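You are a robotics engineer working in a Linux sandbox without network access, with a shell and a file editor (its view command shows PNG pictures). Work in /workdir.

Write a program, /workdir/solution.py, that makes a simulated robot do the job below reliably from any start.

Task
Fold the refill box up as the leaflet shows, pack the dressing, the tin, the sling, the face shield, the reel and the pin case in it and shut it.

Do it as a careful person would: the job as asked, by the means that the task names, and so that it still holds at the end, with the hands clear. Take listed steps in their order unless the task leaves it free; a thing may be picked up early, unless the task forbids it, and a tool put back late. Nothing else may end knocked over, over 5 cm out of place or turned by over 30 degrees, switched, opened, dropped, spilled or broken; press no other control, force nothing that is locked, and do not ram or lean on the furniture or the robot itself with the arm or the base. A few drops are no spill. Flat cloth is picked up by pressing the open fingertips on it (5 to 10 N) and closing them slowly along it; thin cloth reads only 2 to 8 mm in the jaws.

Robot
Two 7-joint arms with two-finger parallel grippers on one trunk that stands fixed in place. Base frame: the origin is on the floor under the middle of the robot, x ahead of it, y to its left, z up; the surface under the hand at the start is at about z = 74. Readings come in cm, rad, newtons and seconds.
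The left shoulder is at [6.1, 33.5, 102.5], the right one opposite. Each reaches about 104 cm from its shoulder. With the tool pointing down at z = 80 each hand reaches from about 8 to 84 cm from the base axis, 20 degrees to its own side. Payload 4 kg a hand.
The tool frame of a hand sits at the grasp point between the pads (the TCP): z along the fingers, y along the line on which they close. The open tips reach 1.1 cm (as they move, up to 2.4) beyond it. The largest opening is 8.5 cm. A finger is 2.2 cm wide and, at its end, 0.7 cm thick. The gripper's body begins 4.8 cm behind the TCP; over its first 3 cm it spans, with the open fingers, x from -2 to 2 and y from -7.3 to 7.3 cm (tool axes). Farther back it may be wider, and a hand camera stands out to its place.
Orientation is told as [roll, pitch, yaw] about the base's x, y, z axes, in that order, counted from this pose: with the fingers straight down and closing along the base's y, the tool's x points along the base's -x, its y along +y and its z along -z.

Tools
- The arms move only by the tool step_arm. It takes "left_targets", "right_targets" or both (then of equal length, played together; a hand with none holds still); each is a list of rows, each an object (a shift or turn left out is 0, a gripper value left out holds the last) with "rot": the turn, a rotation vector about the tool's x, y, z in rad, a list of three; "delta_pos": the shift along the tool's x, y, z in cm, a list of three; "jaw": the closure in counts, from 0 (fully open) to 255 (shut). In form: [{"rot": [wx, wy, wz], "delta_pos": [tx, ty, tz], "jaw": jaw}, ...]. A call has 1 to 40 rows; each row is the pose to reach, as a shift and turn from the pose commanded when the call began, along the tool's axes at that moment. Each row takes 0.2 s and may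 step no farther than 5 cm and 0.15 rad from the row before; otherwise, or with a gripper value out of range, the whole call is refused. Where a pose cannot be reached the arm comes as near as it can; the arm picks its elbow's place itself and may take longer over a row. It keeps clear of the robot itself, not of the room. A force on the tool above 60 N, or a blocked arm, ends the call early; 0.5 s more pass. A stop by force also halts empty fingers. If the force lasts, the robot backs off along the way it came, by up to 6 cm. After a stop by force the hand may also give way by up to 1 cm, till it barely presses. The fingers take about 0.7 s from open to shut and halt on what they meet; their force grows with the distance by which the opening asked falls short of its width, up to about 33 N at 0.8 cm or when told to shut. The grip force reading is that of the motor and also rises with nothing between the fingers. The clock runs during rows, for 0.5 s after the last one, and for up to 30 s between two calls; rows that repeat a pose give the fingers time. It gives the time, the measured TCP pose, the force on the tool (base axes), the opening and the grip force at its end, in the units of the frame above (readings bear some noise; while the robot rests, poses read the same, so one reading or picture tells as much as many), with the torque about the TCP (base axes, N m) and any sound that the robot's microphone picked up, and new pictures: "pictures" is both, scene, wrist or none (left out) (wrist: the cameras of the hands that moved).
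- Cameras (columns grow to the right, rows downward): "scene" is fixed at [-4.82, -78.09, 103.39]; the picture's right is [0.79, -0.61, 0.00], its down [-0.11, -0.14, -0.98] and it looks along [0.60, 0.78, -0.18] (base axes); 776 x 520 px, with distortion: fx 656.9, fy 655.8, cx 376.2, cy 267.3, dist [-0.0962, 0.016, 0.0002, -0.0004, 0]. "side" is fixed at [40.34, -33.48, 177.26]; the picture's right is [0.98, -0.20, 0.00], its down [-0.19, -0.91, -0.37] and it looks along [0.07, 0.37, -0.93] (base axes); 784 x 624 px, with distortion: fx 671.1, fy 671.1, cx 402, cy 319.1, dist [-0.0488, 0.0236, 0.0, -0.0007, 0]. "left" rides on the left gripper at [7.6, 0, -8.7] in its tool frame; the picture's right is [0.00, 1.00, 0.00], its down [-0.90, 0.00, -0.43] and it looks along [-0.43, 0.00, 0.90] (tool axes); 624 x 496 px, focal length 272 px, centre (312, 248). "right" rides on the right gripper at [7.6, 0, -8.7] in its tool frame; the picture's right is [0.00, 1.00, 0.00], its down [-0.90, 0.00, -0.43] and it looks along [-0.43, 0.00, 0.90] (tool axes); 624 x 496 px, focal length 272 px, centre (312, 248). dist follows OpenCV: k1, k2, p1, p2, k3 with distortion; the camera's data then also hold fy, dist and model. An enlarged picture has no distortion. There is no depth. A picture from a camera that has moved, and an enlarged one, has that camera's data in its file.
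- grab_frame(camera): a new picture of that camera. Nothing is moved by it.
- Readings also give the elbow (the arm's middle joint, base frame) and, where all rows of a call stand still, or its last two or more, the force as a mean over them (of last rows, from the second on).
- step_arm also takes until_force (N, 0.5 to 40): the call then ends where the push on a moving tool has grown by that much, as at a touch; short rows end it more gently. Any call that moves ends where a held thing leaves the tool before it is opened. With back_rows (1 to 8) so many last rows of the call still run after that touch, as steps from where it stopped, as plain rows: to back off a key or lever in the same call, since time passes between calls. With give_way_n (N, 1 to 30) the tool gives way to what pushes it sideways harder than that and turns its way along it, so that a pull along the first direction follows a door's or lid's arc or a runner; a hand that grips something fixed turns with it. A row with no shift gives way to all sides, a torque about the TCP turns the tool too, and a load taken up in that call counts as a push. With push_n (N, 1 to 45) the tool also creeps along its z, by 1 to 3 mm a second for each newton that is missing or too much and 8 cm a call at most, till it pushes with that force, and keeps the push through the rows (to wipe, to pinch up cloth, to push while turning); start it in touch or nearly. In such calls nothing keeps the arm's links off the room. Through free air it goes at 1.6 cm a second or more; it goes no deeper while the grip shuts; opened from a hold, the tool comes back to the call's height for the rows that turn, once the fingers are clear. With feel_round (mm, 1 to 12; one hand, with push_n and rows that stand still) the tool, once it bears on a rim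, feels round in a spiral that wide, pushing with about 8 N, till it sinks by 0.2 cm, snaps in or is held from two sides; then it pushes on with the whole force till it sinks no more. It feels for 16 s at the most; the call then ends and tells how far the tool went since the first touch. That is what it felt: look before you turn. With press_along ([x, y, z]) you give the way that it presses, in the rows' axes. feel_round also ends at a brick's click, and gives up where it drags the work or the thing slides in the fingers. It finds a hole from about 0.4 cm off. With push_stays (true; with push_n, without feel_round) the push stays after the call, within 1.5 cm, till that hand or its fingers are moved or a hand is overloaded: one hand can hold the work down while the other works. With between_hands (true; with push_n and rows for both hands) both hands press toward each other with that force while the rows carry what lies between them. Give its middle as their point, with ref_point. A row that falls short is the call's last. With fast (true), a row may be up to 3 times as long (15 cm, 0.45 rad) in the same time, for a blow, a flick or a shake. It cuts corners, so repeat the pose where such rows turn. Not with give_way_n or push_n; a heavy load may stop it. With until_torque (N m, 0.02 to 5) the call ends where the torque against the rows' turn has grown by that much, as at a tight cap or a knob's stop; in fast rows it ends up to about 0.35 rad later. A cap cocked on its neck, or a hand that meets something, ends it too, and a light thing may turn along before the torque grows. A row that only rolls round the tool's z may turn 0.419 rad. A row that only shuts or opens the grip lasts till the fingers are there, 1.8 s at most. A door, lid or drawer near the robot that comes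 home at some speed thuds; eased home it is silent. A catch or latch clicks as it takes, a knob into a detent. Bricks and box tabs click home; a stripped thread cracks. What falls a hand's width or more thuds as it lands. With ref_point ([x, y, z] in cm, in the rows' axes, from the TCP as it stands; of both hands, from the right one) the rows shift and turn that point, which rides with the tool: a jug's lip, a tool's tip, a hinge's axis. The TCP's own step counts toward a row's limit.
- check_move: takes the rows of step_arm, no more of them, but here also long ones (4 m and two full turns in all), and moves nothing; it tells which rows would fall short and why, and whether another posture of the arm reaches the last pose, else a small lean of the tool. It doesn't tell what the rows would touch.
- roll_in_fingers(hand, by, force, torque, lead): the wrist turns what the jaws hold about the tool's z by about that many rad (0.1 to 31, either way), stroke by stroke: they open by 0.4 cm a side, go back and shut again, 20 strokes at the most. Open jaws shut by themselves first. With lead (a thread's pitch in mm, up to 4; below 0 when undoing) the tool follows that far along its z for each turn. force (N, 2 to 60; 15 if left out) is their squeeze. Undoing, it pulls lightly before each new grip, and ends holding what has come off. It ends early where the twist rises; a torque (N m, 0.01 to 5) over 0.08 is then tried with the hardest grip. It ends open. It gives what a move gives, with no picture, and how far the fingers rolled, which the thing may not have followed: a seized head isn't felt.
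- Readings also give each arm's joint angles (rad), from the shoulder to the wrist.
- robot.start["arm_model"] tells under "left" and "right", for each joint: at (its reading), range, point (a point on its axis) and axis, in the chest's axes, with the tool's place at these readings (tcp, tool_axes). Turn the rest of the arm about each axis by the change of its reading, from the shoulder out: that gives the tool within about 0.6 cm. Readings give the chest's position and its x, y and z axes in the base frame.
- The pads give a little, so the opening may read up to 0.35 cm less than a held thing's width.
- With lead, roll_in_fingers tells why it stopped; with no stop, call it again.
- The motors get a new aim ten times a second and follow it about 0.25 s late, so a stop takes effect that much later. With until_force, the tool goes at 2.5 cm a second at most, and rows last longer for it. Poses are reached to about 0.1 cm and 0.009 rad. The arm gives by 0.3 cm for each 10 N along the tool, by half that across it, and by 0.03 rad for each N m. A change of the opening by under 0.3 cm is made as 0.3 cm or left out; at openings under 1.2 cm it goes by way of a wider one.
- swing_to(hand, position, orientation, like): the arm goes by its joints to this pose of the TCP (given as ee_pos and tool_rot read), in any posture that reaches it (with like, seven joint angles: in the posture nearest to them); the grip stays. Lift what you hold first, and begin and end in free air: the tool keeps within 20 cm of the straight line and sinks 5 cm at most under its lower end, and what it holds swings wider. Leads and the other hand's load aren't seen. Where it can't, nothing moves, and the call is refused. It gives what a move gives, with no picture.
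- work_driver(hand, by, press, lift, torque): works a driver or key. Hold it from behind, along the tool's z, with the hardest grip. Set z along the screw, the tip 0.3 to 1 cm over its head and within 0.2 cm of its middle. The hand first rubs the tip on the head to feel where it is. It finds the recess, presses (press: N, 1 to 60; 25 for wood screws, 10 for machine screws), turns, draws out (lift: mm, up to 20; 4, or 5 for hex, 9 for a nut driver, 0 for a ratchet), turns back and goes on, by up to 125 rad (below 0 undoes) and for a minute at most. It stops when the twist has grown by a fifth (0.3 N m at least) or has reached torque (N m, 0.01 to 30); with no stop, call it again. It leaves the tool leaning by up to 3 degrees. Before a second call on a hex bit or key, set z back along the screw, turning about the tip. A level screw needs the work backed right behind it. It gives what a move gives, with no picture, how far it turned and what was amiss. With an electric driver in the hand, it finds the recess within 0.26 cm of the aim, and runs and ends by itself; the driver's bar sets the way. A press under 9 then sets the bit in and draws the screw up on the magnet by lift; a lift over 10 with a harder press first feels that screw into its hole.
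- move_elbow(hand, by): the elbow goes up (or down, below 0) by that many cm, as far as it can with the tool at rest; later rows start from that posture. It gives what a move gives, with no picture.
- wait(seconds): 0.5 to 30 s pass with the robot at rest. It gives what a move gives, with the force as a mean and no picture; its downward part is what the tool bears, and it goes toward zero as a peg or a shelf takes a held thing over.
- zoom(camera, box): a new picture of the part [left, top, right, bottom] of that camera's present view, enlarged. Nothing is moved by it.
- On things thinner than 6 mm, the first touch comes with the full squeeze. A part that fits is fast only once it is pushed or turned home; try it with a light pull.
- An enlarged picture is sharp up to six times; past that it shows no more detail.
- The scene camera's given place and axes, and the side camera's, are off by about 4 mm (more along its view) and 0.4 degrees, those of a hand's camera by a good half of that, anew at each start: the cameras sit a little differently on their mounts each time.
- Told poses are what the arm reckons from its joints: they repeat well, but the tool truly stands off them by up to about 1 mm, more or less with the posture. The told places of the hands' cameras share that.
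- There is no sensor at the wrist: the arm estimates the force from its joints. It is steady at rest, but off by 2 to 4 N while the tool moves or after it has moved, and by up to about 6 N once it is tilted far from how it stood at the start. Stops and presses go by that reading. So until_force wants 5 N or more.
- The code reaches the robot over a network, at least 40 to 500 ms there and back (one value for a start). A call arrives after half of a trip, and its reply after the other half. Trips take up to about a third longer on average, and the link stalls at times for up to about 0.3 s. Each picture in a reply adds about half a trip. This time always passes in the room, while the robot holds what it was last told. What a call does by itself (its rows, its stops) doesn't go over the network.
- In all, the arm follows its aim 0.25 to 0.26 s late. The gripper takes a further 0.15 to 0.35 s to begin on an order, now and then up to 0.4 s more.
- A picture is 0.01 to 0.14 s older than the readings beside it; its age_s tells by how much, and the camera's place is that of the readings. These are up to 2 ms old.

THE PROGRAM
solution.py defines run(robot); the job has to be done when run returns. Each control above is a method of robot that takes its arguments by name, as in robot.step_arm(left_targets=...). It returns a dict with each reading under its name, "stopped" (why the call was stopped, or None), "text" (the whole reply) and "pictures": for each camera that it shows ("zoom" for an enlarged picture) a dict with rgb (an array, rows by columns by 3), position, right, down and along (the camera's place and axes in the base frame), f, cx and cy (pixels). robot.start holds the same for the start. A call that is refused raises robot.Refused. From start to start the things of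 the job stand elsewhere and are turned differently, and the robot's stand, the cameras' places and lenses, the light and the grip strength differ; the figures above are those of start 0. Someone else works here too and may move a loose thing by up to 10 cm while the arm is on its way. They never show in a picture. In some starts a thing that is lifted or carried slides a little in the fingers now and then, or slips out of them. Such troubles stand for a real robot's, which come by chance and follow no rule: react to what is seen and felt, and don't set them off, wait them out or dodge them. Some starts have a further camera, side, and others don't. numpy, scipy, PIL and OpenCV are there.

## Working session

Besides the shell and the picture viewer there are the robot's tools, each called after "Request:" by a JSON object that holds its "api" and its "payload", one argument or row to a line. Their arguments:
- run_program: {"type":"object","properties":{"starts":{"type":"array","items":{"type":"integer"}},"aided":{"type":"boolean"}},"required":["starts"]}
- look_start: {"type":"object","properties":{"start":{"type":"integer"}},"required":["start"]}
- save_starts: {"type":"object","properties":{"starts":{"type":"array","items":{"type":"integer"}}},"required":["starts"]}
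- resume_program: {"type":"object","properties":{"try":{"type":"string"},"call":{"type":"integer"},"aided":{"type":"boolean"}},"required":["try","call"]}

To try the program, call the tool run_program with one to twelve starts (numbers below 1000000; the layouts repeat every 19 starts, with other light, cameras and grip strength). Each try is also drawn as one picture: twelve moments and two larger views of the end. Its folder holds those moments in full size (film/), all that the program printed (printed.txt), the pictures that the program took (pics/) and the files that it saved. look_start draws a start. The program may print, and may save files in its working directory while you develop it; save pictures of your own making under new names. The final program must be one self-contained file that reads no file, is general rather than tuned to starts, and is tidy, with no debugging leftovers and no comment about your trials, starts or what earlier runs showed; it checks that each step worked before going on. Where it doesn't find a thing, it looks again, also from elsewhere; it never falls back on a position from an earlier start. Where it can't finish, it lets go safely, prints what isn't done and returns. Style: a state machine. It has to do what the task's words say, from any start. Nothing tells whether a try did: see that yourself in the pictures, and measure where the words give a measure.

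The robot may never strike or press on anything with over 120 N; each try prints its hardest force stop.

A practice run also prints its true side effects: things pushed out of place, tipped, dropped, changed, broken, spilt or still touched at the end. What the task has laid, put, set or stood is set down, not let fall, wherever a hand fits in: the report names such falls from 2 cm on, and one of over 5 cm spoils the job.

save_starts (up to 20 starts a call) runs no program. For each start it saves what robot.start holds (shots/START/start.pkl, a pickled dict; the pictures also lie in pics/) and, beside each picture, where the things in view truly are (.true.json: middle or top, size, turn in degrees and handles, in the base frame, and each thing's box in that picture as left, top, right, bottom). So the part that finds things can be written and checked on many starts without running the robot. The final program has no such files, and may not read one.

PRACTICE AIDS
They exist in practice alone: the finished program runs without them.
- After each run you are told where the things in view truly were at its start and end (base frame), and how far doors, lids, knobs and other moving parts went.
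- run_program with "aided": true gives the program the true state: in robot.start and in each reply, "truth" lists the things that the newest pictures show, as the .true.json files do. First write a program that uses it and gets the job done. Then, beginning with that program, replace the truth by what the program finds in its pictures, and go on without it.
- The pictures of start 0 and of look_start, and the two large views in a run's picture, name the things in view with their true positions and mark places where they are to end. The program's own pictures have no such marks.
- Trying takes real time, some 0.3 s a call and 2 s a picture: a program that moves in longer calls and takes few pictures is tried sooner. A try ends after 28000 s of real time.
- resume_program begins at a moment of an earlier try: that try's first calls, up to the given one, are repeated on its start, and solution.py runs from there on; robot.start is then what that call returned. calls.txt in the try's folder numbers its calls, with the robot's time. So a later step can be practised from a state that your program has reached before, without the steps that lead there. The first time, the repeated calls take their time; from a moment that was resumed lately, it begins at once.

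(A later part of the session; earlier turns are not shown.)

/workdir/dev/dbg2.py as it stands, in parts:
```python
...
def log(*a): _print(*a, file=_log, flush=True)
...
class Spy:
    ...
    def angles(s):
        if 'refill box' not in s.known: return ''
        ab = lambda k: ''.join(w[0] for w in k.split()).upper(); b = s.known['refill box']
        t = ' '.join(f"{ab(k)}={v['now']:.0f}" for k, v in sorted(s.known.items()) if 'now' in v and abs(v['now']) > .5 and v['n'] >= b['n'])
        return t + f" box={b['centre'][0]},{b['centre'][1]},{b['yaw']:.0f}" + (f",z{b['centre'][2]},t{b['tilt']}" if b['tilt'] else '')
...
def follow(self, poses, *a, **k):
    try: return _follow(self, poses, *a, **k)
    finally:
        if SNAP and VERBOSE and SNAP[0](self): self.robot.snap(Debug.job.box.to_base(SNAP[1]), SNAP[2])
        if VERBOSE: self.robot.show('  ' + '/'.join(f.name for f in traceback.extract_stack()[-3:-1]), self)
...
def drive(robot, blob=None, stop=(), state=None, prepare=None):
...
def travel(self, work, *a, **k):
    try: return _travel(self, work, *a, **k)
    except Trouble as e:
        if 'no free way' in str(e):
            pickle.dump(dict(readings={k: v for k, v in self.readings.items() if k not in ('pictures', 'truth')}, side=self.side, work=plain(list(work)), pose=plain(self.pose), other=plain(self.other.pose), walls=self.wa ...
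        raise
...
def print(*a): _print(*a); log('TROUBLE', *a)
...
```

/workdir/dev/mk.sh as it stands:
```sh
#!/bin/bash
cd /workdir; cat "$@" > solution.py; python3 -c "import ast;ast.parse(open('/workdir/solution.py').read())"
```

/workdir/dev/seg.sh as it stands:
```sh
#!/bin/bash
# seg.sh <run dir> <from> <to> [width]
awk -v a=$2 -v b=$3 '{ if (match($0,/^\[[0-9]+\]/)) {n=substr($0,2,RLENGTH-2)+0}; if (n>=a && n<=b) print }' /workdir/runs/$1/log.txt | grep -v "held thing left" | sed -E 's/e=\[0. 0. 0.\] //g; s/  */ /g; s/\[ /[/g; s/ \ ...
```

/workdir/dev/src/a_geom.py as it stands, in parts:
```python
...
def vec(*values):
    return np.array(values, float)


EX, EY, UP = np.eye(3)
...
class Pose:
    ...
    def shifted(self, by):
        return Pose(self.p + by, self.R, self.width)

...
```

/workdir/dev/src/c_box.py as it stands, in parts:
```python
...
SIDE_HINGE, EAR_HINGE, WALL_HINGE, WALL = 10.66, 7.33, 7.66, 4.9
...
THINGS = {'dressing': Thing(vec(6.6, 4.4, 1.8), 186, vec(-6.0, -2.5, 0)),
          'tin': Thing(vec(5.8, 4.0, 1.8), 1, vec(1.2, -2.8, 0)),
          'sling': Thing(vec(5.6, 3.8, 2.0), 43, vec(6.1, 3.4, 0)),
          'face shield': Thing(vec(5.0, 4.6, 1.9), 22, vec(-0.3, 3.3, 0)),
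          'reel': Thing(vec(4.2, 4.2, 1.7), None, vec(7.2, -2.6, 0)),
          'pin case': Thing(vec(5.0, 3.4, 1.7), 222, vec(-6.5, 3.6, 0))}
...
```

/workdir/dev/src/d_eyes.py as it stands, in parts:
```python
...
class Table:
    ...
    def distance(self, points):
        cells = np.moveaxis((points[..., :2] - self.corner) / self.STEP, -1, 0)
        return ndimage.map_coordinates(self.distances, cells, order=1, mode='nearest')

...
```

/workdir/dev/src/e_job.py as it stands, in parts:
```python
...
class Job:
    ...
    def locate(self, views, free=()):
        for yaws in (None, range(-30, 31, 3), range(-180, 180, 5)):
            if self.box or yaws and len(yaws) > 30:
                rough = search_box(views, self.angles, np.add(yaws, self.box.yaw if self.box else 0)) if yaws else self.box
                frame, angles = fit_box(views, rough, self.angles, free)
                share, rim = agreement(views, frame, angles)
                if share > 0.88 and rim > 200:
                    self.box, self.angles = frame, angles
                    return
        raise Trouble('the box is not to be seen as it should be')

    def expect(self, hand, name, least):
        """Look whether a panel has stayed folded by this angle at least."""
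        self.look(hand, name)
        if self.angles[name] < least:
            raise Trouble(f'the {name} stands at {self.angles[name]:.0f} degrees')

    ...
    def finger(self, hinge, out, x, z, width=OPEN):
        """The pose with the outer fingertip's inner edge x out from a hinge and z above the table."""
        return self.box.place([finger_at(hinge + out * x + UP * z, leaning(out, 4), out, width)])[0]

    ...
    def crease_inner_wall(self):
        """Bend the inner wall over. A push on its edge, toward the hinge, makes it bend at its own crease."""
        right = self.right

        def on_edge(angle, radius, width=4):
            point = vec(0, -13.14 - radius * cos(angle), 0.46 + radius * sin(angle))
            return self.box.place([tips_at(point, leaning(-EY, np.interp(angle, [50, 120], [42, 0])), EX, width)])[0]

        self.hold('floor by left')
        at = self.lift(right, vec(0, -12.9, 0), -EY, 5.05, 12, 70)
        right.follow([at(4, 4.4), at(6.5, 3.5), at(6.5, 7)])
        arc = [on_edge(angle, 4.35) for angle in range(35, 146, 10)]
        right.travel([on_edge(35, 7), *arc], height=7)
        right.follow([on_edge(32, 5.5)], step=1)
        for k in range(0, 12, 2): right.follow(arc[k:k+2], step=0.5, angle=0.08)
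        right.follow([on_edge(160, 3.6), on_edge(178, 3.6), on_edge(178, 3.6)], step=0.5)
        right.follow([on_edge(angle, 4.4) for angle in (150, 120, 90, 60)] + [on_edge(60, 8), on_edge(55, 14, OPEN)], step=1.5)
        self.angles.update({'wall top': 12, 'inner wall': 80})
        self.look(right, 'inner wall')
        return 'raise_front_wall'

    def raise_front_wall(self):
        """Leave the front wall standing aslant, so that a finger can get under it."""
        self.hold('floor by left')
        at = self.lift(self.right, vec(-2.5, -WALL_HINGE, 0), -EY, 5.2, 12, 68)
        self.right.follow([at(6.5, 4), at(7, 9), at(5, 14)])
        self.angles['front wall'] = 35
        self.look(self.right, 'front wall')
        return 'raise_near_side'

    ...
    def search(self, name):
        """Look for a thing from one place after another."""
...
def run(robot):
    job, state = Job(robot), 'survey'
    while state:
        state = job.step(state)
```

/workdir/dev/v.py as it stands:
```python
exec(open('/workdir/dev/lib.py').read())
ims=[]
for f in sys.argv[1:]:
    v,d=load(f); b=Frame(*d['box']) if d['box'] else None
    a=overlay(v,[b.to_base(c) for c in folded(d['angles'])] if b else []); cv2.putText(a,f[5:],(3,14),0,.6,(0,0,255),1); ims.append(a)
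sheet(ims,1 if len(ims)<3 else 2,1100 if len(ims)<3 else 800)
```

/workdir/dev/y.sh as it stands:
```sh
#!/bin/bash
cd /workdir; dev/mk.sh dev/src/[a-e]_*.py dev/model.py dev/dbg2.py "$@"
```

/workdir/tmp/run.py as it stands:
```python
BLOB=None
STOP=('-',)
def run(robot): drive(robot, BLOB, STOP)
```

```bash
cd /workdir && dev/seg.sh $(ls runs | tail -1) 76 175 175
```

```text
[76] crease_inner_wall/lift |r e=[-0.02 0.11 -0.09] F=[0.1 0.4 1.2] w=8.52 z=1.11 box=49.4,16.3,-1
[77] feel/shift |r F=[-0.9 0.1 1.8] w=8.52 z=0.10 box=49.4,16.3,-1
[78] crease_inner_wall/lift |r e=[0.2 -0.87 0.02] F=[-0.7 -11.8 6.2] w=8.56 g=1 z=0.08 box=49.4,16.3,-1
[79] crease_inner_wall/lift |r e=[0.21 -0.3 0.29] F=[-1.1 -4.7 6.2] w=8.56 g=1 z=4.87 IW=57 WT=23 box=49.5,16.3,-1
[80] step/crease_inner_wall |r e=[0.1 -0. -0.03] F=[-0.3 1.4 0.6] w=8.52 z=7.08 IW=26 WT=8 box=49.5,16.3,-1
[81] travel/travel |r e=[0.08 -0.02 -0.02] F=[0.4 0.2 1.2] w=4.00 z=3.72 IW=26 WT=8 box=49.5,16.3,-1
[82] step/crease_inner_wall |r e=[0.01 0.07 0.] F=[0.9 0. 1.4] w=4.00 z=2.64 IW=26 WT=8 box=49.5,16.3,-1
[83] step/crease_inner_wall |r e=[0.11 -0.29 0.05] F=[-0.4 -6.2 3.5] w=4.04 z=2.85 IW=34 WT=10 box=49.5,16.3,-1
[84] step/crease_inner_wall |r e=[0.15 -0.29 0.16] F=[-0.7 -6.2 4.6] w=4.04 g=1 z=3.97 IW=47 WT=15 box=49.5,16.4,-1
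[85] step/crease_inner_wall |r e=[0.17 -0.23 0.3] F=[-0.7 -5.8 8.9] w=4.08 g=1 z=4.70 IW=61 WT=19 box=49.5,16.4,-1
[86] step/crease_inner_wall |r e=[0.17 -0.01 0.43] F=[0.3 -1.9 7.2] w=4.04 z=4.91 IW=83 WT=18 box=49.5,16.4,-1
[87] step/crease_inner_wall |r e=[0.18 0.2 0.46] F=[0.1 1. 8.2] w=4.04 g=1 z=4.47 IW=104 WT=18 box=49.5,16.4,-1
[88] step/crease_inner_wall |r e=[0.16 0.36 0.51] F=[-0.3 3.6 7.8] w=4.04 g=1 z=3.45 IW=124 WT=17 box=49.5,16.4,-1
[89] step/crease_inner_wall |r e=[0.12 0.28 0.4] F=[-0.1 2.5 6.] w=4.04 g=1 z=0.97 IW=154 WT=21 box=49.5,16.4,-1
[90] step/crease_inner_wall |r e=[0.02 -0.01 0.01] F=[0.9 -0.2 1.4] w=8.52 z=11.24 IW=66 WT=6 box=49.5,16.4,-1
[91] LOOK [49.48 16.62 -0.81] err [-0.02 0.23 0.19] 0.96 520 inner wall=92(66)
[91] STATE raise_front_wall IW=66 WT=6 box=49.5,16.4,-1
[92] travel/travel |r e=[0.07 0.03 -0.01] F=[0.1 1.6 1.4] w=8.52 z=11.99 IW=66 WT=6 box=49.5,16.3,-1
 weak fit 0.84 992 [49.68 13.8 -1.12]
 weak fit 0.84 992 [49.68 13.8 -1.12]
 weak fit 0.84 992 [49.68 13.8 -1.12]
TROUBLE raise_front_wall: the box is not to be seen as it should be
[93] STATE recover IW=66 WT=6 box=49.5,16.3,-1
[94] recover/clear_hands |r e=[-0.02 -0.01 -0.04] F=[0.1 0.8 1.] w=8.52 z=15.55 IW=66 box=49.5,16.3,-1
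[96] clear_hands/release |l e=[-0.04 -0.02 -0.02] F=[-1.9 -0.5 -1.] w=5.00 z=3.05 IW=66 box=49.5,16.3,-1
[97] recover/clear_hands |l e=[0.08 0.02 0.01] F=[-1.5 0.4 -1.7] w=6.20 z=14.85 IW=66 WT=6 box=49.5,16.3,-1
[98] travel/travel |r e=[-0.03 -0.04 0.05] F=[0.5 0.8 0.8] w=8.52 z=21.94 box=49.5,16.3,-1
[99] travel/travel |l e=[0.07 -0.03 -0.05] F=[-1. -0.1 0.] w=8.48 z=22.82 IW=66 WT=6 box=49.5,16.3,-1
[101] travel/travel |l e=[0.04 0.06 0.05] F=[-0.3 -0.4 0.1] w=8.48 z=22.93 IW=66 WT=6 box=49.5,16.3,-1
[103] travel/travel |l e=[0.09 -0.06 -0.01] F=[0.4 0.8 -0.6] w=8.48 z=22.85 IW=66 WT=6 box=49.5,16.3,-1
[104] LOOK [49.52 16.18 -0.5] err [0.02 -0.12 0.5] 1.00 3838 front wall=-3(0) wall top=16(6) inner wall=60(66)
[104] STATE raise_front_wall IW=66 WT=6 box=49.5,16.3,-1
[105] travel/travel |l e=[0.08 0.07 0.03] F=[-3.1 -0.6 0.3] w=8.48 z=11.01 box=49.5,16.3,-1
[106] LOOK [49.4 16.1 -0.75] err [-0.1 -0.2 0.25] 0.98 1536
[107] raise_front_wall/hold |l e=[0.01 -0.01 0.01] F=[-2.8 0. 0.5] w=5.00 z=1.51 box=49.5,16.3,-1
[108] feel/shift |l F=[-2.1 0.1 2.1] w=5.00 z=0.25 box=49.5,16.3,-1
[109] hold/bear |l F=[-5.9 -2.2 35.1] w=5.40 g=9 z=0.15 box=49.5,16.3,-1
[110] travel/travel |r e=[-0.05 0.08 -0.] F=[-0.3 -0.1 0.9] w=8.52 z=12.01 IW=66 WT=6 box=49.5,16.3,-1
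[111] LOOK [49.55 16.15 -0.44] err [0.05 -0.15 0.56] 0.98 1018
[112] raise_front_wall/lift |r e=[0.01 0.07 0.13] F=[-0.9 1.6 2.7] w=8.52 g=1 z=1.35 IW=38 WT=2 box=49.5,16.3,-1
[113] feel/shift |r F=[-1. 1.7 1.8] w=8.60 z=0.90 IW=38 WT=3 box=49.5,16.3,-1
TROUBLE raise_front_wall: something lies in the way beside the panel
[113] STATE recover IW=38 WT=3 box=49.5,16.3,-1
[114] recover/clear_hands |r e=[0.03 -0.15 -0.14] F=[0.4 -0.5 0.6] w=8.52 z=15.46 IW=61 box=49.5,16.3,-1
[116] clear_hands/release |l e=[0.05 -0.05 0.05] F=[-3.3 -0.8 -1.2] w=5.00 z=3.14 IW=61 box=49.5,16.3,-1
[117] recover/clear_hands |l e=[-0.04 0. -0.01] F=[-1.6 0.4 -0.8] w=6.20 z=14.84 IW=61 WT=5 box=49.5,16.3,-1
[118] travel/travel |r e=[0.02 -0.08 -0.03] F=[0.6 0.9 0.7] w=8.52 z=21.86 box=49.5,16.3,-1
[119] travel/travel |l e=[-0.05 0.07 -0.05] F=[-0.6 -0.3 -0.4] w=8.48 z=22.82 IW=61 WT=5 box=49.5,16.3,-1
[121] travel/travel |l e=[-0.06 0.07 -0.02] F=[-0.5 0.2 -0.7] w=8.48 z=22.84 IW=61 WT=5 box=49.5,16.3,-1
[123] travel/travel |l e=[-0.11 0.01 -0.08] F=[-0.6 0. 0.] w=8.48 z=22.78 IW=61 WT=5 box=49.5,16.3,-1
[124] LOOK [49.5 16.15 -0.69] err [0. -0.15 0.31] 1.00 3818 front wall=-3(0) wall top=25(5) inner wall=46(61)
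[124] STATE raise_front_wall IW=61 WT=5 box=49.5,16.3,-1
[125] travel/travel |l e=[-0.09 0.05 -0.06] F=[-2.9 0. -1.8] w=8.48 z=10.91 box=49.5,16.3,-1
[126] LOOK [49.45 16.05 -0.88] err [-0.05 -0.25 0.12] 0.98 1506
[127] raise_front_wall/hold |l e=[-0.05 0.09 -0.09] F=[-2.9 -0.4 -0.5] w=5.00 z=1.41 box=49.5,16.3,-1
[128] feel/shift |l F=[-2.1 -1.2 1.2] w=5.00 z=0.25 box=49.5,16.3,-1
[129] hold/bear |l F=[-5.5 -3.1 34.9] w=5.40 g=9 z=0.15 box=49.5,16.3,-1
[130] travel/travel |r e=[-0.05 -0.02 0.02] F=[0.1 0.6 1.5] w=8.52 z=12.01 IW=61 WT=5 box=49.5,16.3,-1
[131] LOOK [49.55 16.1 -0.56] err [0.05 -0.2 0.44] 0.98 1035
[132] raise_front_wall/lift |r e=[-0.04 0.05 0.07] F=[1.2 1.8 2.9] w=8.52 z=1.28 IW=37 WT=2 box=49.5,16.3,-1
[133] feel/shift |r F=[-0.5 1.5 2.5] w=8.60 z=1.04 IW=38 WT=3 box=49.5,16.3,-1
TROUBLE raise_front_wall: something lies in the way beside the panel
[133] STATE recover IW=38 WT=3 box=49.5,16.3,-1
[134] recover/clear_hands |r e=[0. -0.1 0.04] F=[-0.2 -0.2 0.1] w=8.52 z=15.64 IW=60 box=49.5,16.3,-1
[136] clear_hands/release |l e=[-0.01 -0.03 0.05] F=[-2.7 -0.6 -1.6] w=5.00 z=3.15 IW=60 box=49.5,16.3,-1
[137] recover/clear_hands |l e=[-0.03 0.05 -0.03] F=[-1.1 0.5 -1.4] w=6.20 z=14.81 IW=60 WT=5 box=49.5,16.3,-1
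[138] travel/travel |r e=[-0.05 -0.04 0.] F=[0. 1.9 1.4] w=8.52 z=21.88 box=49.5,16.3,-1
[139] travel/travel |l e=[0.07 0.01 -0.01] F=[-0.5 0.2 -0.7] w=8.48 z=22.85 IW=60 WT=5 box=49.5,16.3,-1
[141] travel/travel |l e=[0.02 0.08 -0.02] F=[0. -1.5 -1.3] w=8.48 z=22.85 IW=60 WT=5 box=49.5,16.3,-1
[143] travel/travel |l e=[-0.02 0.03 -0.03] F=[-1. -0.6 -1.] w=8.48 z=22.83 IW=60 WT=5 box=49.5,16.3,-1
[144] LOOK [49.5 16.15 -0.75] err [-0. -0.15 0.25] 1.00 3815 front wall=-3(0) wall top=23(5) inner wall=46(60)
[144] STATE raise_front_wall IW=60 WT=5 box=49.5,16.3,-1
[145] travel/travel |l e=[0.07 0.05 -0.01] F=[-2.7 0.4 -2.3] w=8.48 z=10.98 box=49.5,16.3,-1
[146] LOOK [49.45 16.05 -1.] err [-0.05 -0.25 0.] 0.98 1503
[147] raise_front_wall/hold |l e=[0.09 -0.01 -0.06] F=[-2.2 0.4 -0.5] w=5.00 z=1.43 box=49.5,16.3,-1
[148] feel/shift |l F=[-2.4 0.4 0.8] w=5.00 z=0.28 box=49.5,16.3,-1
[149] hold/bear |l F=[-4.7 -1.3 33.6] w=5.40 g=8 z=0.16 box=49.5,16.3,-1
[150] travel/travel |r e=[-0.05 -0.04 0.06] F=[-0.9 0.3 -0.4] w=8.52 z=12.05 IW=60 WT=5 box=49.5,16.3,-1
[151] LOOK [49.55 16.12 -0.62] err [0.05 -0.18 0.38] 0.97 1030
[152] raise_front_wall/lift |r e=[-0.08 -0.05 0.21] F=[0.5 1.5 5.5] w=8.56 z=1.43 IW=38 WT=1 box=49.5,16.3,-1
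[153] feel/shift |r F=[1.3 1.3 2.7] w=8.64 g=1 z=0.63 IW=23 WT=3 box=49.5,16.3,-1
[154] raise_front_wall/lift |r e=[0. -0.03 -0.02] F=[-0.9 -0.2 1.5] w=8.52 z=0.40 IW=42 WT=5 box=49.5,16.3,-1
[155] raise_front_wall/lift |r e=[0.02 0.02 0.] F=[-0.3 -0.5 0.8] w=8.52 z=0.40 IW=42 WT=5 box=49.5,16.3,-1
[156] raise_front_wall/lift |r e=[-0.01 -0.02 -0.02] F=[-0.1 -0.2 1.5] w=8.52 z=0.39 IW=42 WT=5 box=49.5,16.3,-1
[157] step/raise_front_wall |r e=[-0.01 -0.01 0.02] F=[0. 0.2 -0.2] w=8.52 z=14.57 IW=42 WT=5 box=49.5,16.3,-1
[158] LOOK [49.62 15.28 -1.12] err [0.12 -1.03 -0.12] 0.91 965 front wall=-3(-0)
[158] STATE raise_near_side IW=42 WT=5 box=49.5,16.3,-1
[159] travel/travel |r e=[0. -0.05 -0.02] F=[0.2 0.9 2.1] w=8.52 z=11.97 box=49.5,16.3,-1
[160] LOOK [49.57 16.32 -0.75] err [0.07 0.02 0.25] 1.00 828
[161] raise_panel/lift |r e=[0. 0.07 0.02] F=[-1. 1.6 1.6] w=8.52 z=1.21 box=49.5,16.3,-1
[162] feel/shift |r F=[0.2 0.8 1.9] w=8.52 z=0.11 box=49.5,16.3,-1
[163] raise_panel/lift |r e=[-0.85 0.24 0.03] F=[-12.1 1.5 3.9] w=8.56 z=0.10 box=49.6,16.3,-1
[164] raise_panel/lift |r e=[-0.73 0.16 -0.] F=[-12.1 0.2 3.3] w=8.56 g=1 z=3.22 LS=40 box=49.7,16.3,-1
[165] raise_side/raise_panel |r e=[0.05 0.02 -0.12] F=[-0.7 1. 1.] w=8.52 z=0.11 LS=15 box=49.7,16.3,-1
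[166] raise_side/raise_panel |r e=[-0.26 0.14 -0.1] F=[-5. 1. 1.7] w=8.52 z=4.05 LS=92 WT=5 box=49.7,16.3,-1
[167] step/raise_near_side |r e=[0.03 0.02 -0.2] F=[0.1 0.4 0.5] w=8.52 z=13.93 LS=46 box=49.8,16.3,-1
[168] LOOK [49.75 16.32 -0.5] err [-0.05 0.02 0.5] 0.98 945 near side=48(46)
[168] STATE stand_walls LS=46 box=49.8,16.3,-1
[170] let_go/release |l e=[0.02 -0.01 0.01] F=[-1.3 -1.2 -0.7] w=5.00 z=3.10 LS=46 box=49.7,16.3,-1
[171] travel/travel |l e=[-0.24 0. -0.03] F=[-1. -1.6 0.8] w=8.48 z=21.83 IW=42 LS=46 WT=5 box=49.7,16.3,-1
[172] travel/travel |r e=[0.01 -0.03 0.08] F=[-0.1 1.7 0.9] w=8.52 z=11.08 IW=42 LS=46 WT=5 box=49.7,16.3,-1
[173] LOOK [49.82 15.85 -0.12] err [0.12 -0.45 0.88] 0.95 1151
[174] stand_walls/hold |r e=[-0.02 0.06 0.09] F=[-0.2 0. 0.9] w=5.04 z=1.59 IW=42 LS=46 WT=5 box=49.7,16.3,-1
[175] feel/shift |r F=[0.3 0.5 1.4] w=5.04 z=0.40 IW=42 LS=46 WT=5 box=49.5,16.3,-1
```

```bash
cd /workdir && python3 - <<'E'
p='dev/src/e_job.py'; s=open(p).read()
old=s[s.index("        right.follow([on_edge(32, 5.5)], step=1)"):s.index("    def raise_front_wall(self):")]
new='''        right.follow([on_edge(32, 5.5), *arc, on_edge(160, 3.6)] + [on_edge(180, 3.6)] * 6, step=0.5, angle=0.08)
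        right.follow([on_edge(angle, 3.4) for angle in (150, 120)], step=1.5)
        right.follow([right.pose.shifted(self.box.axes @ vec(0, y, z)) for y, z in ((-2.5, 0.5), (-4.5, 1), (-4.5, 6))], step=2)
        right.travel([self.finger(vec(-2.5, -WALL_HINGE, 0), -EY, 6, 12)])
        self.angles.update({'wall top': 8, 'inner wall': 84})
        self.expect(right, 'inner wall', 70)
        return 'raise_front_wall'

'''
s=s.replace(old,new); open(p,'w').write(s)
E
cat > dev/r.sh <<'E'
#!/bin/bash
# r.sh <snapshot pkl or -> <stop states, comma separated, or -> [extra py file]
cd /workdir
{ if [ "$1" = - ]; then echo "BLOB=None"; else echo "BLOB='$(base64 -w0 $1)'"; fi
  echo "STOP='$2'.split(',')"; echo "def run(robot): drive(robot, BLOB, STOP)"; } > tmp/run.py
dev/y.sh tmp/run.py $3
E
dev/r.sh runs/066_start10/s073.pkl bring_box,recover
```

```text
(no output)
```

Request:
{"api": "resume_program", "payload": {
  "try": "runs/066_start10",
  "call": 73,
  "aided": true
}}

```text
start 10: the program ran to its end; ended at 306 s after 83 calls; force stops 0; side effects: none; picture: runs/068_start10/film.png
truly, at the start (base frame, cm): refill box middle [51.7, 18.5, 74.1], turned -1.0 degrees; dressing middle [55.0, -10.3, 75.3], turned 68.0 degrees; refill box inside top [51.7, 18.7, 74.3], turned -1.0 degrees; tin middle [51.2, -18.8, 75.3], turned 61.0 degrees; sling middle [62.9, -13.7, 75.4], turned 71.0 degrees; face shield middle [70.8, -17.2, 75.3], turned 63.0 degrees; reel middle [59.1, -22.3, 75.2], turned 64.0 degrees; pin case middle [66.9, -25.8, 75.2], turned 67.0 degrees; refill box left front ear middle [38.5, 8.4, 74.1], turned to -0.0 degrees (shut 90.0, open 0.0); refill tray middle [61.0, -18.0, 74.6], turned 66.0 degrees; refill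 box front wall middle [51.6, 8.4, 74.1], turned to -0.0 degrees (shut 90.0, open 0.0); refill box left side middle [38.6, 18.7, 74.1], turned to 0.0 degrees (shut 90.0, open 0.0); refill box wall top middle [51.6, 5.6, 74.1], turned to -0.0 degrees (shut 90.0, open 0.0); refill box inner wall middle [51.5, 2.9, 74.1], turned to -0.0 degrees (shut 90.0, open 0.0); refill box left back ear middle [38.8, 28.7, 74.1], turned to 0.0 degrees (shut 90.0, open 0.0); refill box back wall middle [51.9, 28.6, 74.1], turned to -0.0 degrees (shut 90.0, open 0.0)
truly, at the end (base frame, cm): refill box middle [49.1, 17.0, 74.1], turned 4.0 degrees; dressing middle [55.0, -10.3, 75.3], turned 68.0 degrees; refill box inside top [49.1, 17.2, 74.3], turned 4.0 degrees; tin middle [51.2, -18.8, 75.3], turned 61.0 degrees; sling middle [62.9, -13.7, 75.4], turned 71.0 degrees; face shield middle [70.8, -17.2, 75.3], turned 63.0 degrees; reel middle [59.1, -22.3, 75.2], turned 64.0 degrees; pin case middle [66.9, -25.8, 75.2], turned 67.0 degrees; refill box wall top middle [49.5, 9.6, 79.1], turned to 88.4 degrees (shut 90.0, open 0.0); refill box right front ear middle [57.3, 10.2, 76.6], turned to 89.7 degrees (shut 90.0, open 0.0); refill box right side middle [59.7, 17.7, 76.6], turned to 89.1 degrees (shut 90.0, open 0.0); refill box left side middle [38.4, 16.3, 76.6], turned to 89.1 degrees (shut 90.0, open 0.0); refill box inner wall middle [49.5, 10.0, 76.7], turned to 90.8 degrees (shut 90.0, open 0.0); refill box front wall middle [49.6, 9.3, 76.6], turned to 89.4 degrees (shut 90.0, open 0.0); refill box right back ear middle [56.5, 24.8, 76.6], turned to 89.1 degrees (shut 90.0, open 0.0); refill box left back ear middle [40.7, 23.8, 76.6], turned to 89.0 degrees (shut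 90.0, open 0.0)
truly, parts that move: refill box left front ear turns from 90 (shut) to 0 (open) degrees: -0 at the start, -0 to 91.4 on the way, 89.7 at the end; refill box front wall turns from 90 (shut) to 0 (open) degrees: -0 at the start, -0 to 90.7 on the way, 89.4 at the end; refill box left side turns from 90 (shut) to 0 (open) degrees: 0 at the start, 0 to 92 on the way, 89.1 at the end; refill box wall top turns from 90 (shut) to 0 (open) degrees: -0 at the start, -0 to 90 on the way, 88.4 at the end; refill box inner wall turns from 90 (shut) to 0 (open) degrees: -0 at the start, -0 to 154.4 on the way, 90.8 at the end; refill box left back ear turns from 90 (shut) to 0 (open) degrees: 0 at the start, 0 to 89.1 on the way, 89 at the end; refill box back wall turns from 90 (shut) to 0 (open) degrees: -0 at the start, -0 to -0 on the way, 0 at the end; refill box right back ear turns from 90 (shut) to 0 (open) degrees: 89.2 at the start, 89.1 to 89.2 on the way, 89.1 at the end
```

```bash
cd /workdir && dev/seg.sh $(ls runs | tail -1) 79 200 165 | grep -v "travel/travel\|feel/shift\|/lift "
```

```text
[80] step/crease_inner_wall |r e=[0.09 -0.04 -0.12] F=[-0.3 1.1 0.4] w=8.52 z=7.01 IW=25 WT=9 box=49.5,16.3,-1
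[82] step/crease_inner_wall |r e=[0.09 0.3 0.29] F=[0.3 0.7 5.7] w=4.04 g=1 z=0.74 IW=154 WT=24 box=49.5,16.3,-1
[83] step/crease_inner_wall |r e=[0.09 -0.05 -0.02] F=[-0.2 -0.6 1.6] w=4.00 z=3.38 IW=120 WT=14 box=49.5,16.3,-1
[84] step/crease_inner_wall |r e=[0.05 -0. -0.06] F=[-0.4 0.6 1.1] w=4.00 z=9.34 IW=84 WT=10 box=49.5,16.3,-1
[86] LOOK [49.58 16. -0.56] err [0.08 -0.3 0.44] 0.97 922 inner wall=90(84)
[86] STATE raise_front_wall IW=84 WT=10 box=49.5,16.3,-1
[88] LOOK [49.6 15.97 -0.69] err [0.1 -0.33 0.31] 0.95 922
[93] step/raise_front_wall |r e=[0. -0.03 -0.08] F=[-0.2 0.2 1.4] w=8.52 z=14.05 FW=33 IW=85 WT=10 box=49.5,16.4,-1
[94] LOOK [49.52 16.45 -0.56] err [0.02 0.05 0.44] 0.97 877 front wall=32(33)
[94] STATE raise_near_side FW=33 IW=85 WT=10 box=49.5,16.4,-1
[96] LOOK [49.52 16.5 -0.69] err [0.02 0.1 0.31] 1.00 991
[101] raise_side/raise_panel |r e=[0.14 0.06 -0.07] F=[-1. 1.2 0.7] w=8.52 z=0.14 FW=33 LS=15 box=49.7,16.4,-1
[102] raise_side/raise_panel |r e=[-0.27 0.13 -0.09] F=[-5.6 1. 1.3] w=8.52 g=1 z=4.05 FW=33 IW=85 LS=92 box=49.7,16.4,-1
[103] step/raise_near_side |r e=[0.18 0.06 0.] F=[-0.7 0.6 0.2] w=8.52 z=14.11 FW=33 LS=46 box=49.7,16.4,-1
[104] LOOK [49.7 16.43 -0.38] err [-0. 0.03 0.62] 1.00 1172 near side=48(46)
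[104] STATE stand_walls FW=33 LS=46 box=49.7,16.4,-1
[106] let_go/release |l e=[-0.06 0.04 -0.01] F=[-1.6 0. -1.4] w=5.00 z=3.07 FW=33 LS=46 box=49.6,16.4,-1
[109] LOOK [49.75 16.2 -0.25] err [0.15 -0.2 0.75] 1.00 1121
[110] stand_walls/hold |r e=[-0.01 0.01 -0.04] F=[0.3 -0.3 0.9] w=5.04 z=1.47 FW=33 IW=85 LS=46 WT=10 box=49.6,16.4,-1
[112] hold/bear |r F=[-1. -3.3 33.4] w=5.52 g=10 z=0.27 FW=33 IW=85 LFE=84 LS=46 WT=10 box=49.6,16.4,-1
[114] LOOK [49.45 16.23 -1.06] err [-0.15 -0.17 -0.06] 1.00 919
[119] raise_side/raise_panel |l e=[0.08 0.09 -0.08] F=[0.7 0. 0.2] w=8.48 z=-0.00 FW=33 IW=85 LFE=84 LS=46 RS=17 box=49.5,16.5,0
[120] raise_side/raise_panel |l e=[0.42 0.08 -0.05] F=[6.6 -0.9 -3.3] w=8.52 g=2 z=3.98 FW=33 IW=85 LFE=84 LS=46 RS=92 box=49.5,16.5,0
[121] step/stand_walls |l e=[0.18 0.09 0.06] F=[1.7 0.5 1.1] w=8.52 g=1 z=1.65 FW=33 LFE=84 LS=46 RS=89 box=49.5,16.5,0
[123] stand_walls/bear |l F=[2.8 -0.7 38.3] w=8.64 g=3 z=0.21 FW=33 LFE=84 LS=46 RS=92 box=49.5,16.5,0
[125] let_go/release |r e=[0.05 -0.06 -0.02] F=[-0.3 0.8 0.6] w=4.92 z=3.16 FW=33 LFE=84 LS=46 RS=92 box=49.5,16.5,0
[127] LOOK [49.52 16.48 0.56] err [0.02 -0.02 0.56] 1.00 725 front wall=34(33)
[129] step/stand_walls |r e=[-0.37 0.16 0.22] F=[-6.2 0.4 6.1] w=8.52 z=1.38 FW=32 IW=85 LS=92 RS=92 WT=10 box=49.5,16.5,0
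[130] step/stand_walls |r e=[-0.28 -0.11 -0.11] F=[-3.9 -1.7 0.] w=8.52 z=1.58 FW=32 IW=85 LS=92 RS=92 WT=10 box=49.5,16.5,0
[131] step/stand_walls |r e=[-0.18 -0.14 -0.07] F=[-2.2 -3.8 0.4] w=8.56 z=2.93 FW=50 IW=85 LS=92 RS=92 WT=10 box=49.5,16.5,0
[132] step/stand_walls |r e=[-0.12 -0.21 -0.17] F=[-3.1 -3.5 -1.1] w=6.92 g=1 z=3.43 FW=67 IW=85 LS=92 RS=92 WT=10 box=49.5,16.5,0
[133] step/stand_walls |r e=[-0.1 -0.43 -0.03] F=[-3.5 -8.4 1.9] w=4.64 g=11 z=3.71 FW=90 IW=85 LS=92 RS=92 WT=10 box=49.5,16.5,0
[134] step/stand_walls |r e=[0.14 -0.39 -0.05] F=[-0.3 -5.1 0.6] w=7.64 g=3 z=3.87 IW=81 LS=78 RS=92 WT=9 box=49.5,16.6,0
[135] step/stand_walls |r e=[-0.06 -0.28 -0.07] F=[-1.8 -5.9 0.5] w=5.68 g=2 z=3.69 FW=90 IW=81 LS=78 RS=92 WT=9 box=49.5,16.6,0
[135] STATE roll_inner_wall FW=90 IW=81 LS=78 RS=92 WT=9 box=49.5,16.6,0
[136] step/roll_inner_wall |r e=[0.06 -0.14 0.02] F=[0. -3.3 1.7] w=4.96 g=1 z=3.69 FW=90 IW=81 LS=78 RS=92 WT=9 box=49.5,16.6,0
[137] step/roll_inner_wall |r e=[0.14 -0.15 0.35] F=[-2.4 -5. 6.7] w=4.36 g=3 z=3.53 FW=90 IW=88 LS=79 RS=92 WT=9 box=49.5,16.6,0
[138] step/roll_inner_wall |r e=[0.15 -0.05 0.93] F=[-4.4 -6.6 16.1] w=3.96 g=9 z=3.42 FW=90 IW=100 LS=81 RS=92 WT=11 box=49.5,16.6,0
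[139] step/roll_inner_wall |r e=[0.21 -0.04 1.69] F=[-3.8 -9.6 27.3] w=3.52 g=11 z=3.10 FW=90 IW=107 LS=83 RS=92 WT=20 box=49.5,16.6,0
[140] step/roll_inner_wall |r e=[0.37 -0.14 0.93] F=[0.3 -6.3 15.8] w=2.96 g=8 z=1.65 FW=90 IW=116 LS=86 RS=92 WT=33 box=49.5,16.6,0
[141] step/roll_inner_wall |r e=[0.31 0.16 0.22] F=[2.7 2.9 3.3] w=1.04 g=21 z=0.88 FW=91 IW=125 LS=87 RS=92 WT=53 box=49.5,16.6,0
[141] STATE press_tabs FW=91 IW=125 LS=87 RS=92 WT=53 box=49.5,16.6,0
[143] let_go/release |l e=[0.04 0.04 -0.02] F=[-0.8 -1.2 -1.5] w=8.48 z=3.14 FW=91 IW=121 LS=88 RS=92 WT=58 box=49.2,16.6,0
[144] press_tabs/shift |l e=[-0.03 -0.01 0.] F=[-0.9 -0.8 -1.4] w=8.48 z=9.14 FW=91 IW=121 LS=88 RS=92 WT=58 box=49.2,16.6,0
[146] step/press_tabs |l e=[-0.07 0.02 0.02] F=[-1.3 -0.4 0.5] w=0.00 g=20 z=6.51 FW=90 IW=121 LS=88 RS=92 WT=59 box=49.2,16.6,0
[148] press_tabs/shift |l e=[0. 0. 0.33] F=[-2.8 1.4 6.] w=0.00 g=20 z=5.50 FW=90 IW=120 LS=88 RS=92 WT=59 box=49.2,16.6,0
[149] press_tabs/bear |l F=[-7.3 -14.7 38.8] w=0.00 g=15 z=5.36 FW=90 IW=115 LS=88 RS=92 WT=64 box=49.2,16.6,0
 (150 step_arm) heard: click, click
[150] step/press_tabs |r e=[-0.14 0.15 0.01] F=[1.2 3.6 -0.8] w=1.40 g=2 z=0.83 FW=91 IW=91 LS=89 RS=91 WT=89 box=49.1,16.8,4
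[152] step/press_tabs |r e=[-0.03 -0.09 0.07] F=[0.6 -2.7 1.] w=1.40 g=1 z=0.89 FW=90 IW=90 LS=89 RS=91 WT=90 box=49.1,16.8,4
[153] press_tabs/release |l e=[-0.26 -0.27 -1.01] F=[-0.9 -0.3 -1.] w=0.00 g=20 z=7.13 FW=89 IW=91 LS=89 RS=89 WT=88 box=49.1,17.0,4
[154] step/press_tabs |l e=[0.04 -0.02 0.07] F=[-1.3 0.7 -1.3] w=8.48 z=14.94 FW=89 IW=91 LS=89 RS=89 WT=88 box=49.1,17.0,4
[155] step/press_tabs |r e=[0.01 0. 0.04] F=[-0.9 0.9 -0.4] w=8.48 z=16.13 FW=89 IW=91 LS=89 RS=89 WT=88 box=49.1,17.0,4
[156] LOOK [49.08 16.9 3.69] err [-0.02 -0.1 -0.31] 1.00 571 front wall=93(89)
[156] STATE bring_box FW=89 IW=91 LS=89 RS=89 WT=88 box=49.1,17.0,4
```

```bash
cd /workdir && python3 dev/v.py runs/066_start0/v297.pkl runs/066_start0/v347.pkl runs/066_start0/v352.pkl runs/066_start0/v394.pkl
```

```text
(no output)
```

View /workdir/tmp/a.png

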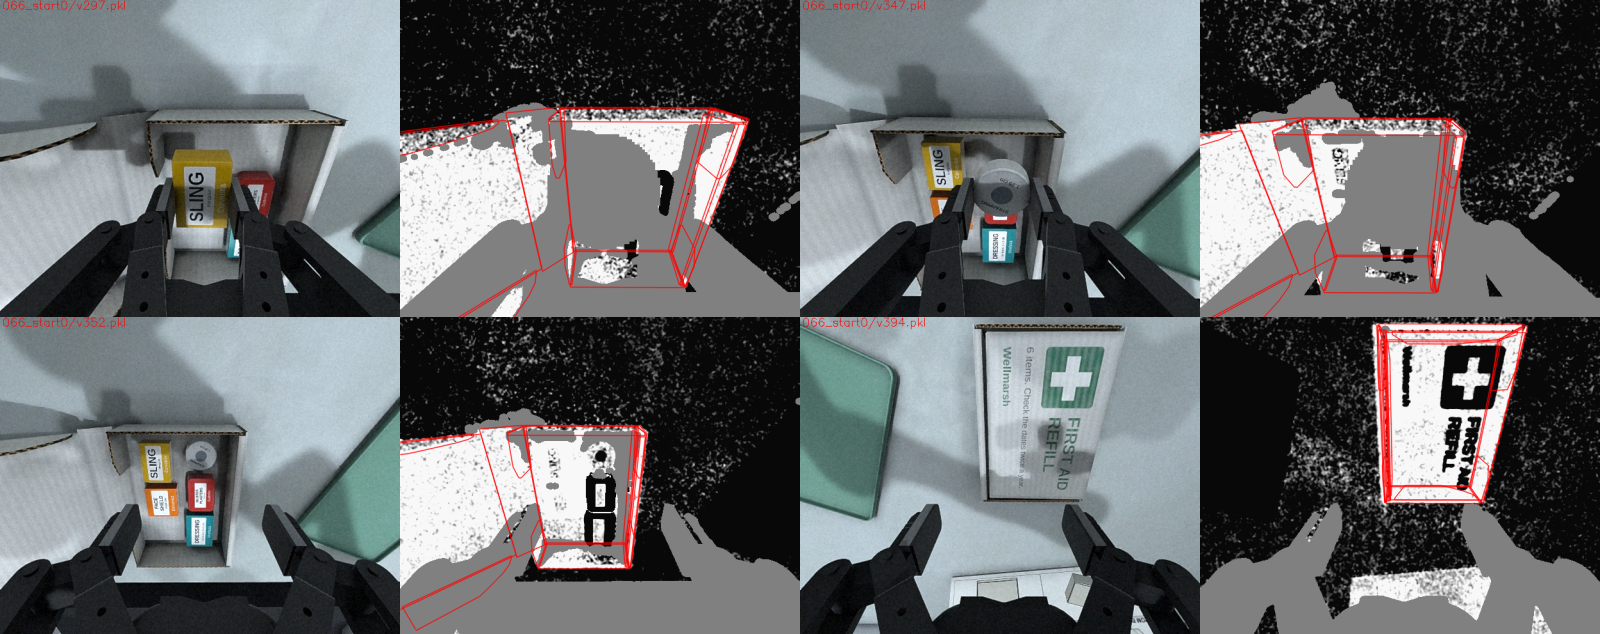

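```bash
cd /workdir && python3 - <<'E'
p='dev/src/d_eyes.py'; s=open(p).read()
p='dev/src/e_job.py'; s=open(p).read()
s=s.replace('''                if share > 0.88 and rim > 200:
''','''                stayed = self.box and self.box.distance(frame) < 1
                if share > (0.78 if stayed else 0.88) and rim > 200:
''')
open(p,'w').write(s)
E
cat > dev/g.sh <<'E'
#!/bin/bash
# short log of all starts of a run: troubles, weak or wrong looks, key states
cd /workdir; n=${1:-$(ls runs | tail -1 | cut -c1-3)}
for d in runs/${n}_*; do echo "== $d"; python3 - $d <<'P'
import sys,re,numpy as np
n=0
for l in open(sys.argv[1]+'/log.txt'):
    l=re.sub(r'\s+',' ',l).replace('[ ','[').replace(' ]',']').replace('e=[0. 0. 0.] ','')
    m=re.match(r'\[(\d+)\]',l); n=int(m[1]) if m else n
    if 'LOOK' in l:
        e=re.search(r'err \[(.*?)\] (\S+) (\d+)',l)
        if e:
            v=np.abs(np.array(e[1].split(),float)); bad=v[:2].max()>.45 or v[2]>1.6 or float(e[2])<.88
            bad|=any(abs(float(a)-float(b))>12 for a,b in re.findall(r'=(-?\d+)\((-?\d+)\)',l) if b not in('-0',))
            if bad: print(l[:150])
    elif 'STATE' in l:
        if re.search('STATE (raise_front|roll|press|bring|tip_lid|tuck|check_lid|end|recover)',l): print(re.sub(r' (LBE|RBE|LFE|RFE)=(8[5-9]|9[0-3])| (LLW|RLW)=9[2-6]','',l)[:130])
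    elif 'THINGS' in l:
        bad=[f'{a}={b}' for a,b in re.findall(r'(\w+) ?=\[(.*?)\]',l) if np.abs(np.array(b.split(),float)*[1,1,.06]).max()>.6]
        if bad: print(f'[{n}] THINGS',*bad)
    elif re.search('TROUBLE|EXC|Error|File',l) or (l.startswith(' (') and 'held thing' not in l and 'click' not in l): print(f'[{n}]',l[:170])
P
done; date
E
dev/r.sh - -
```

```text
(no output)
```

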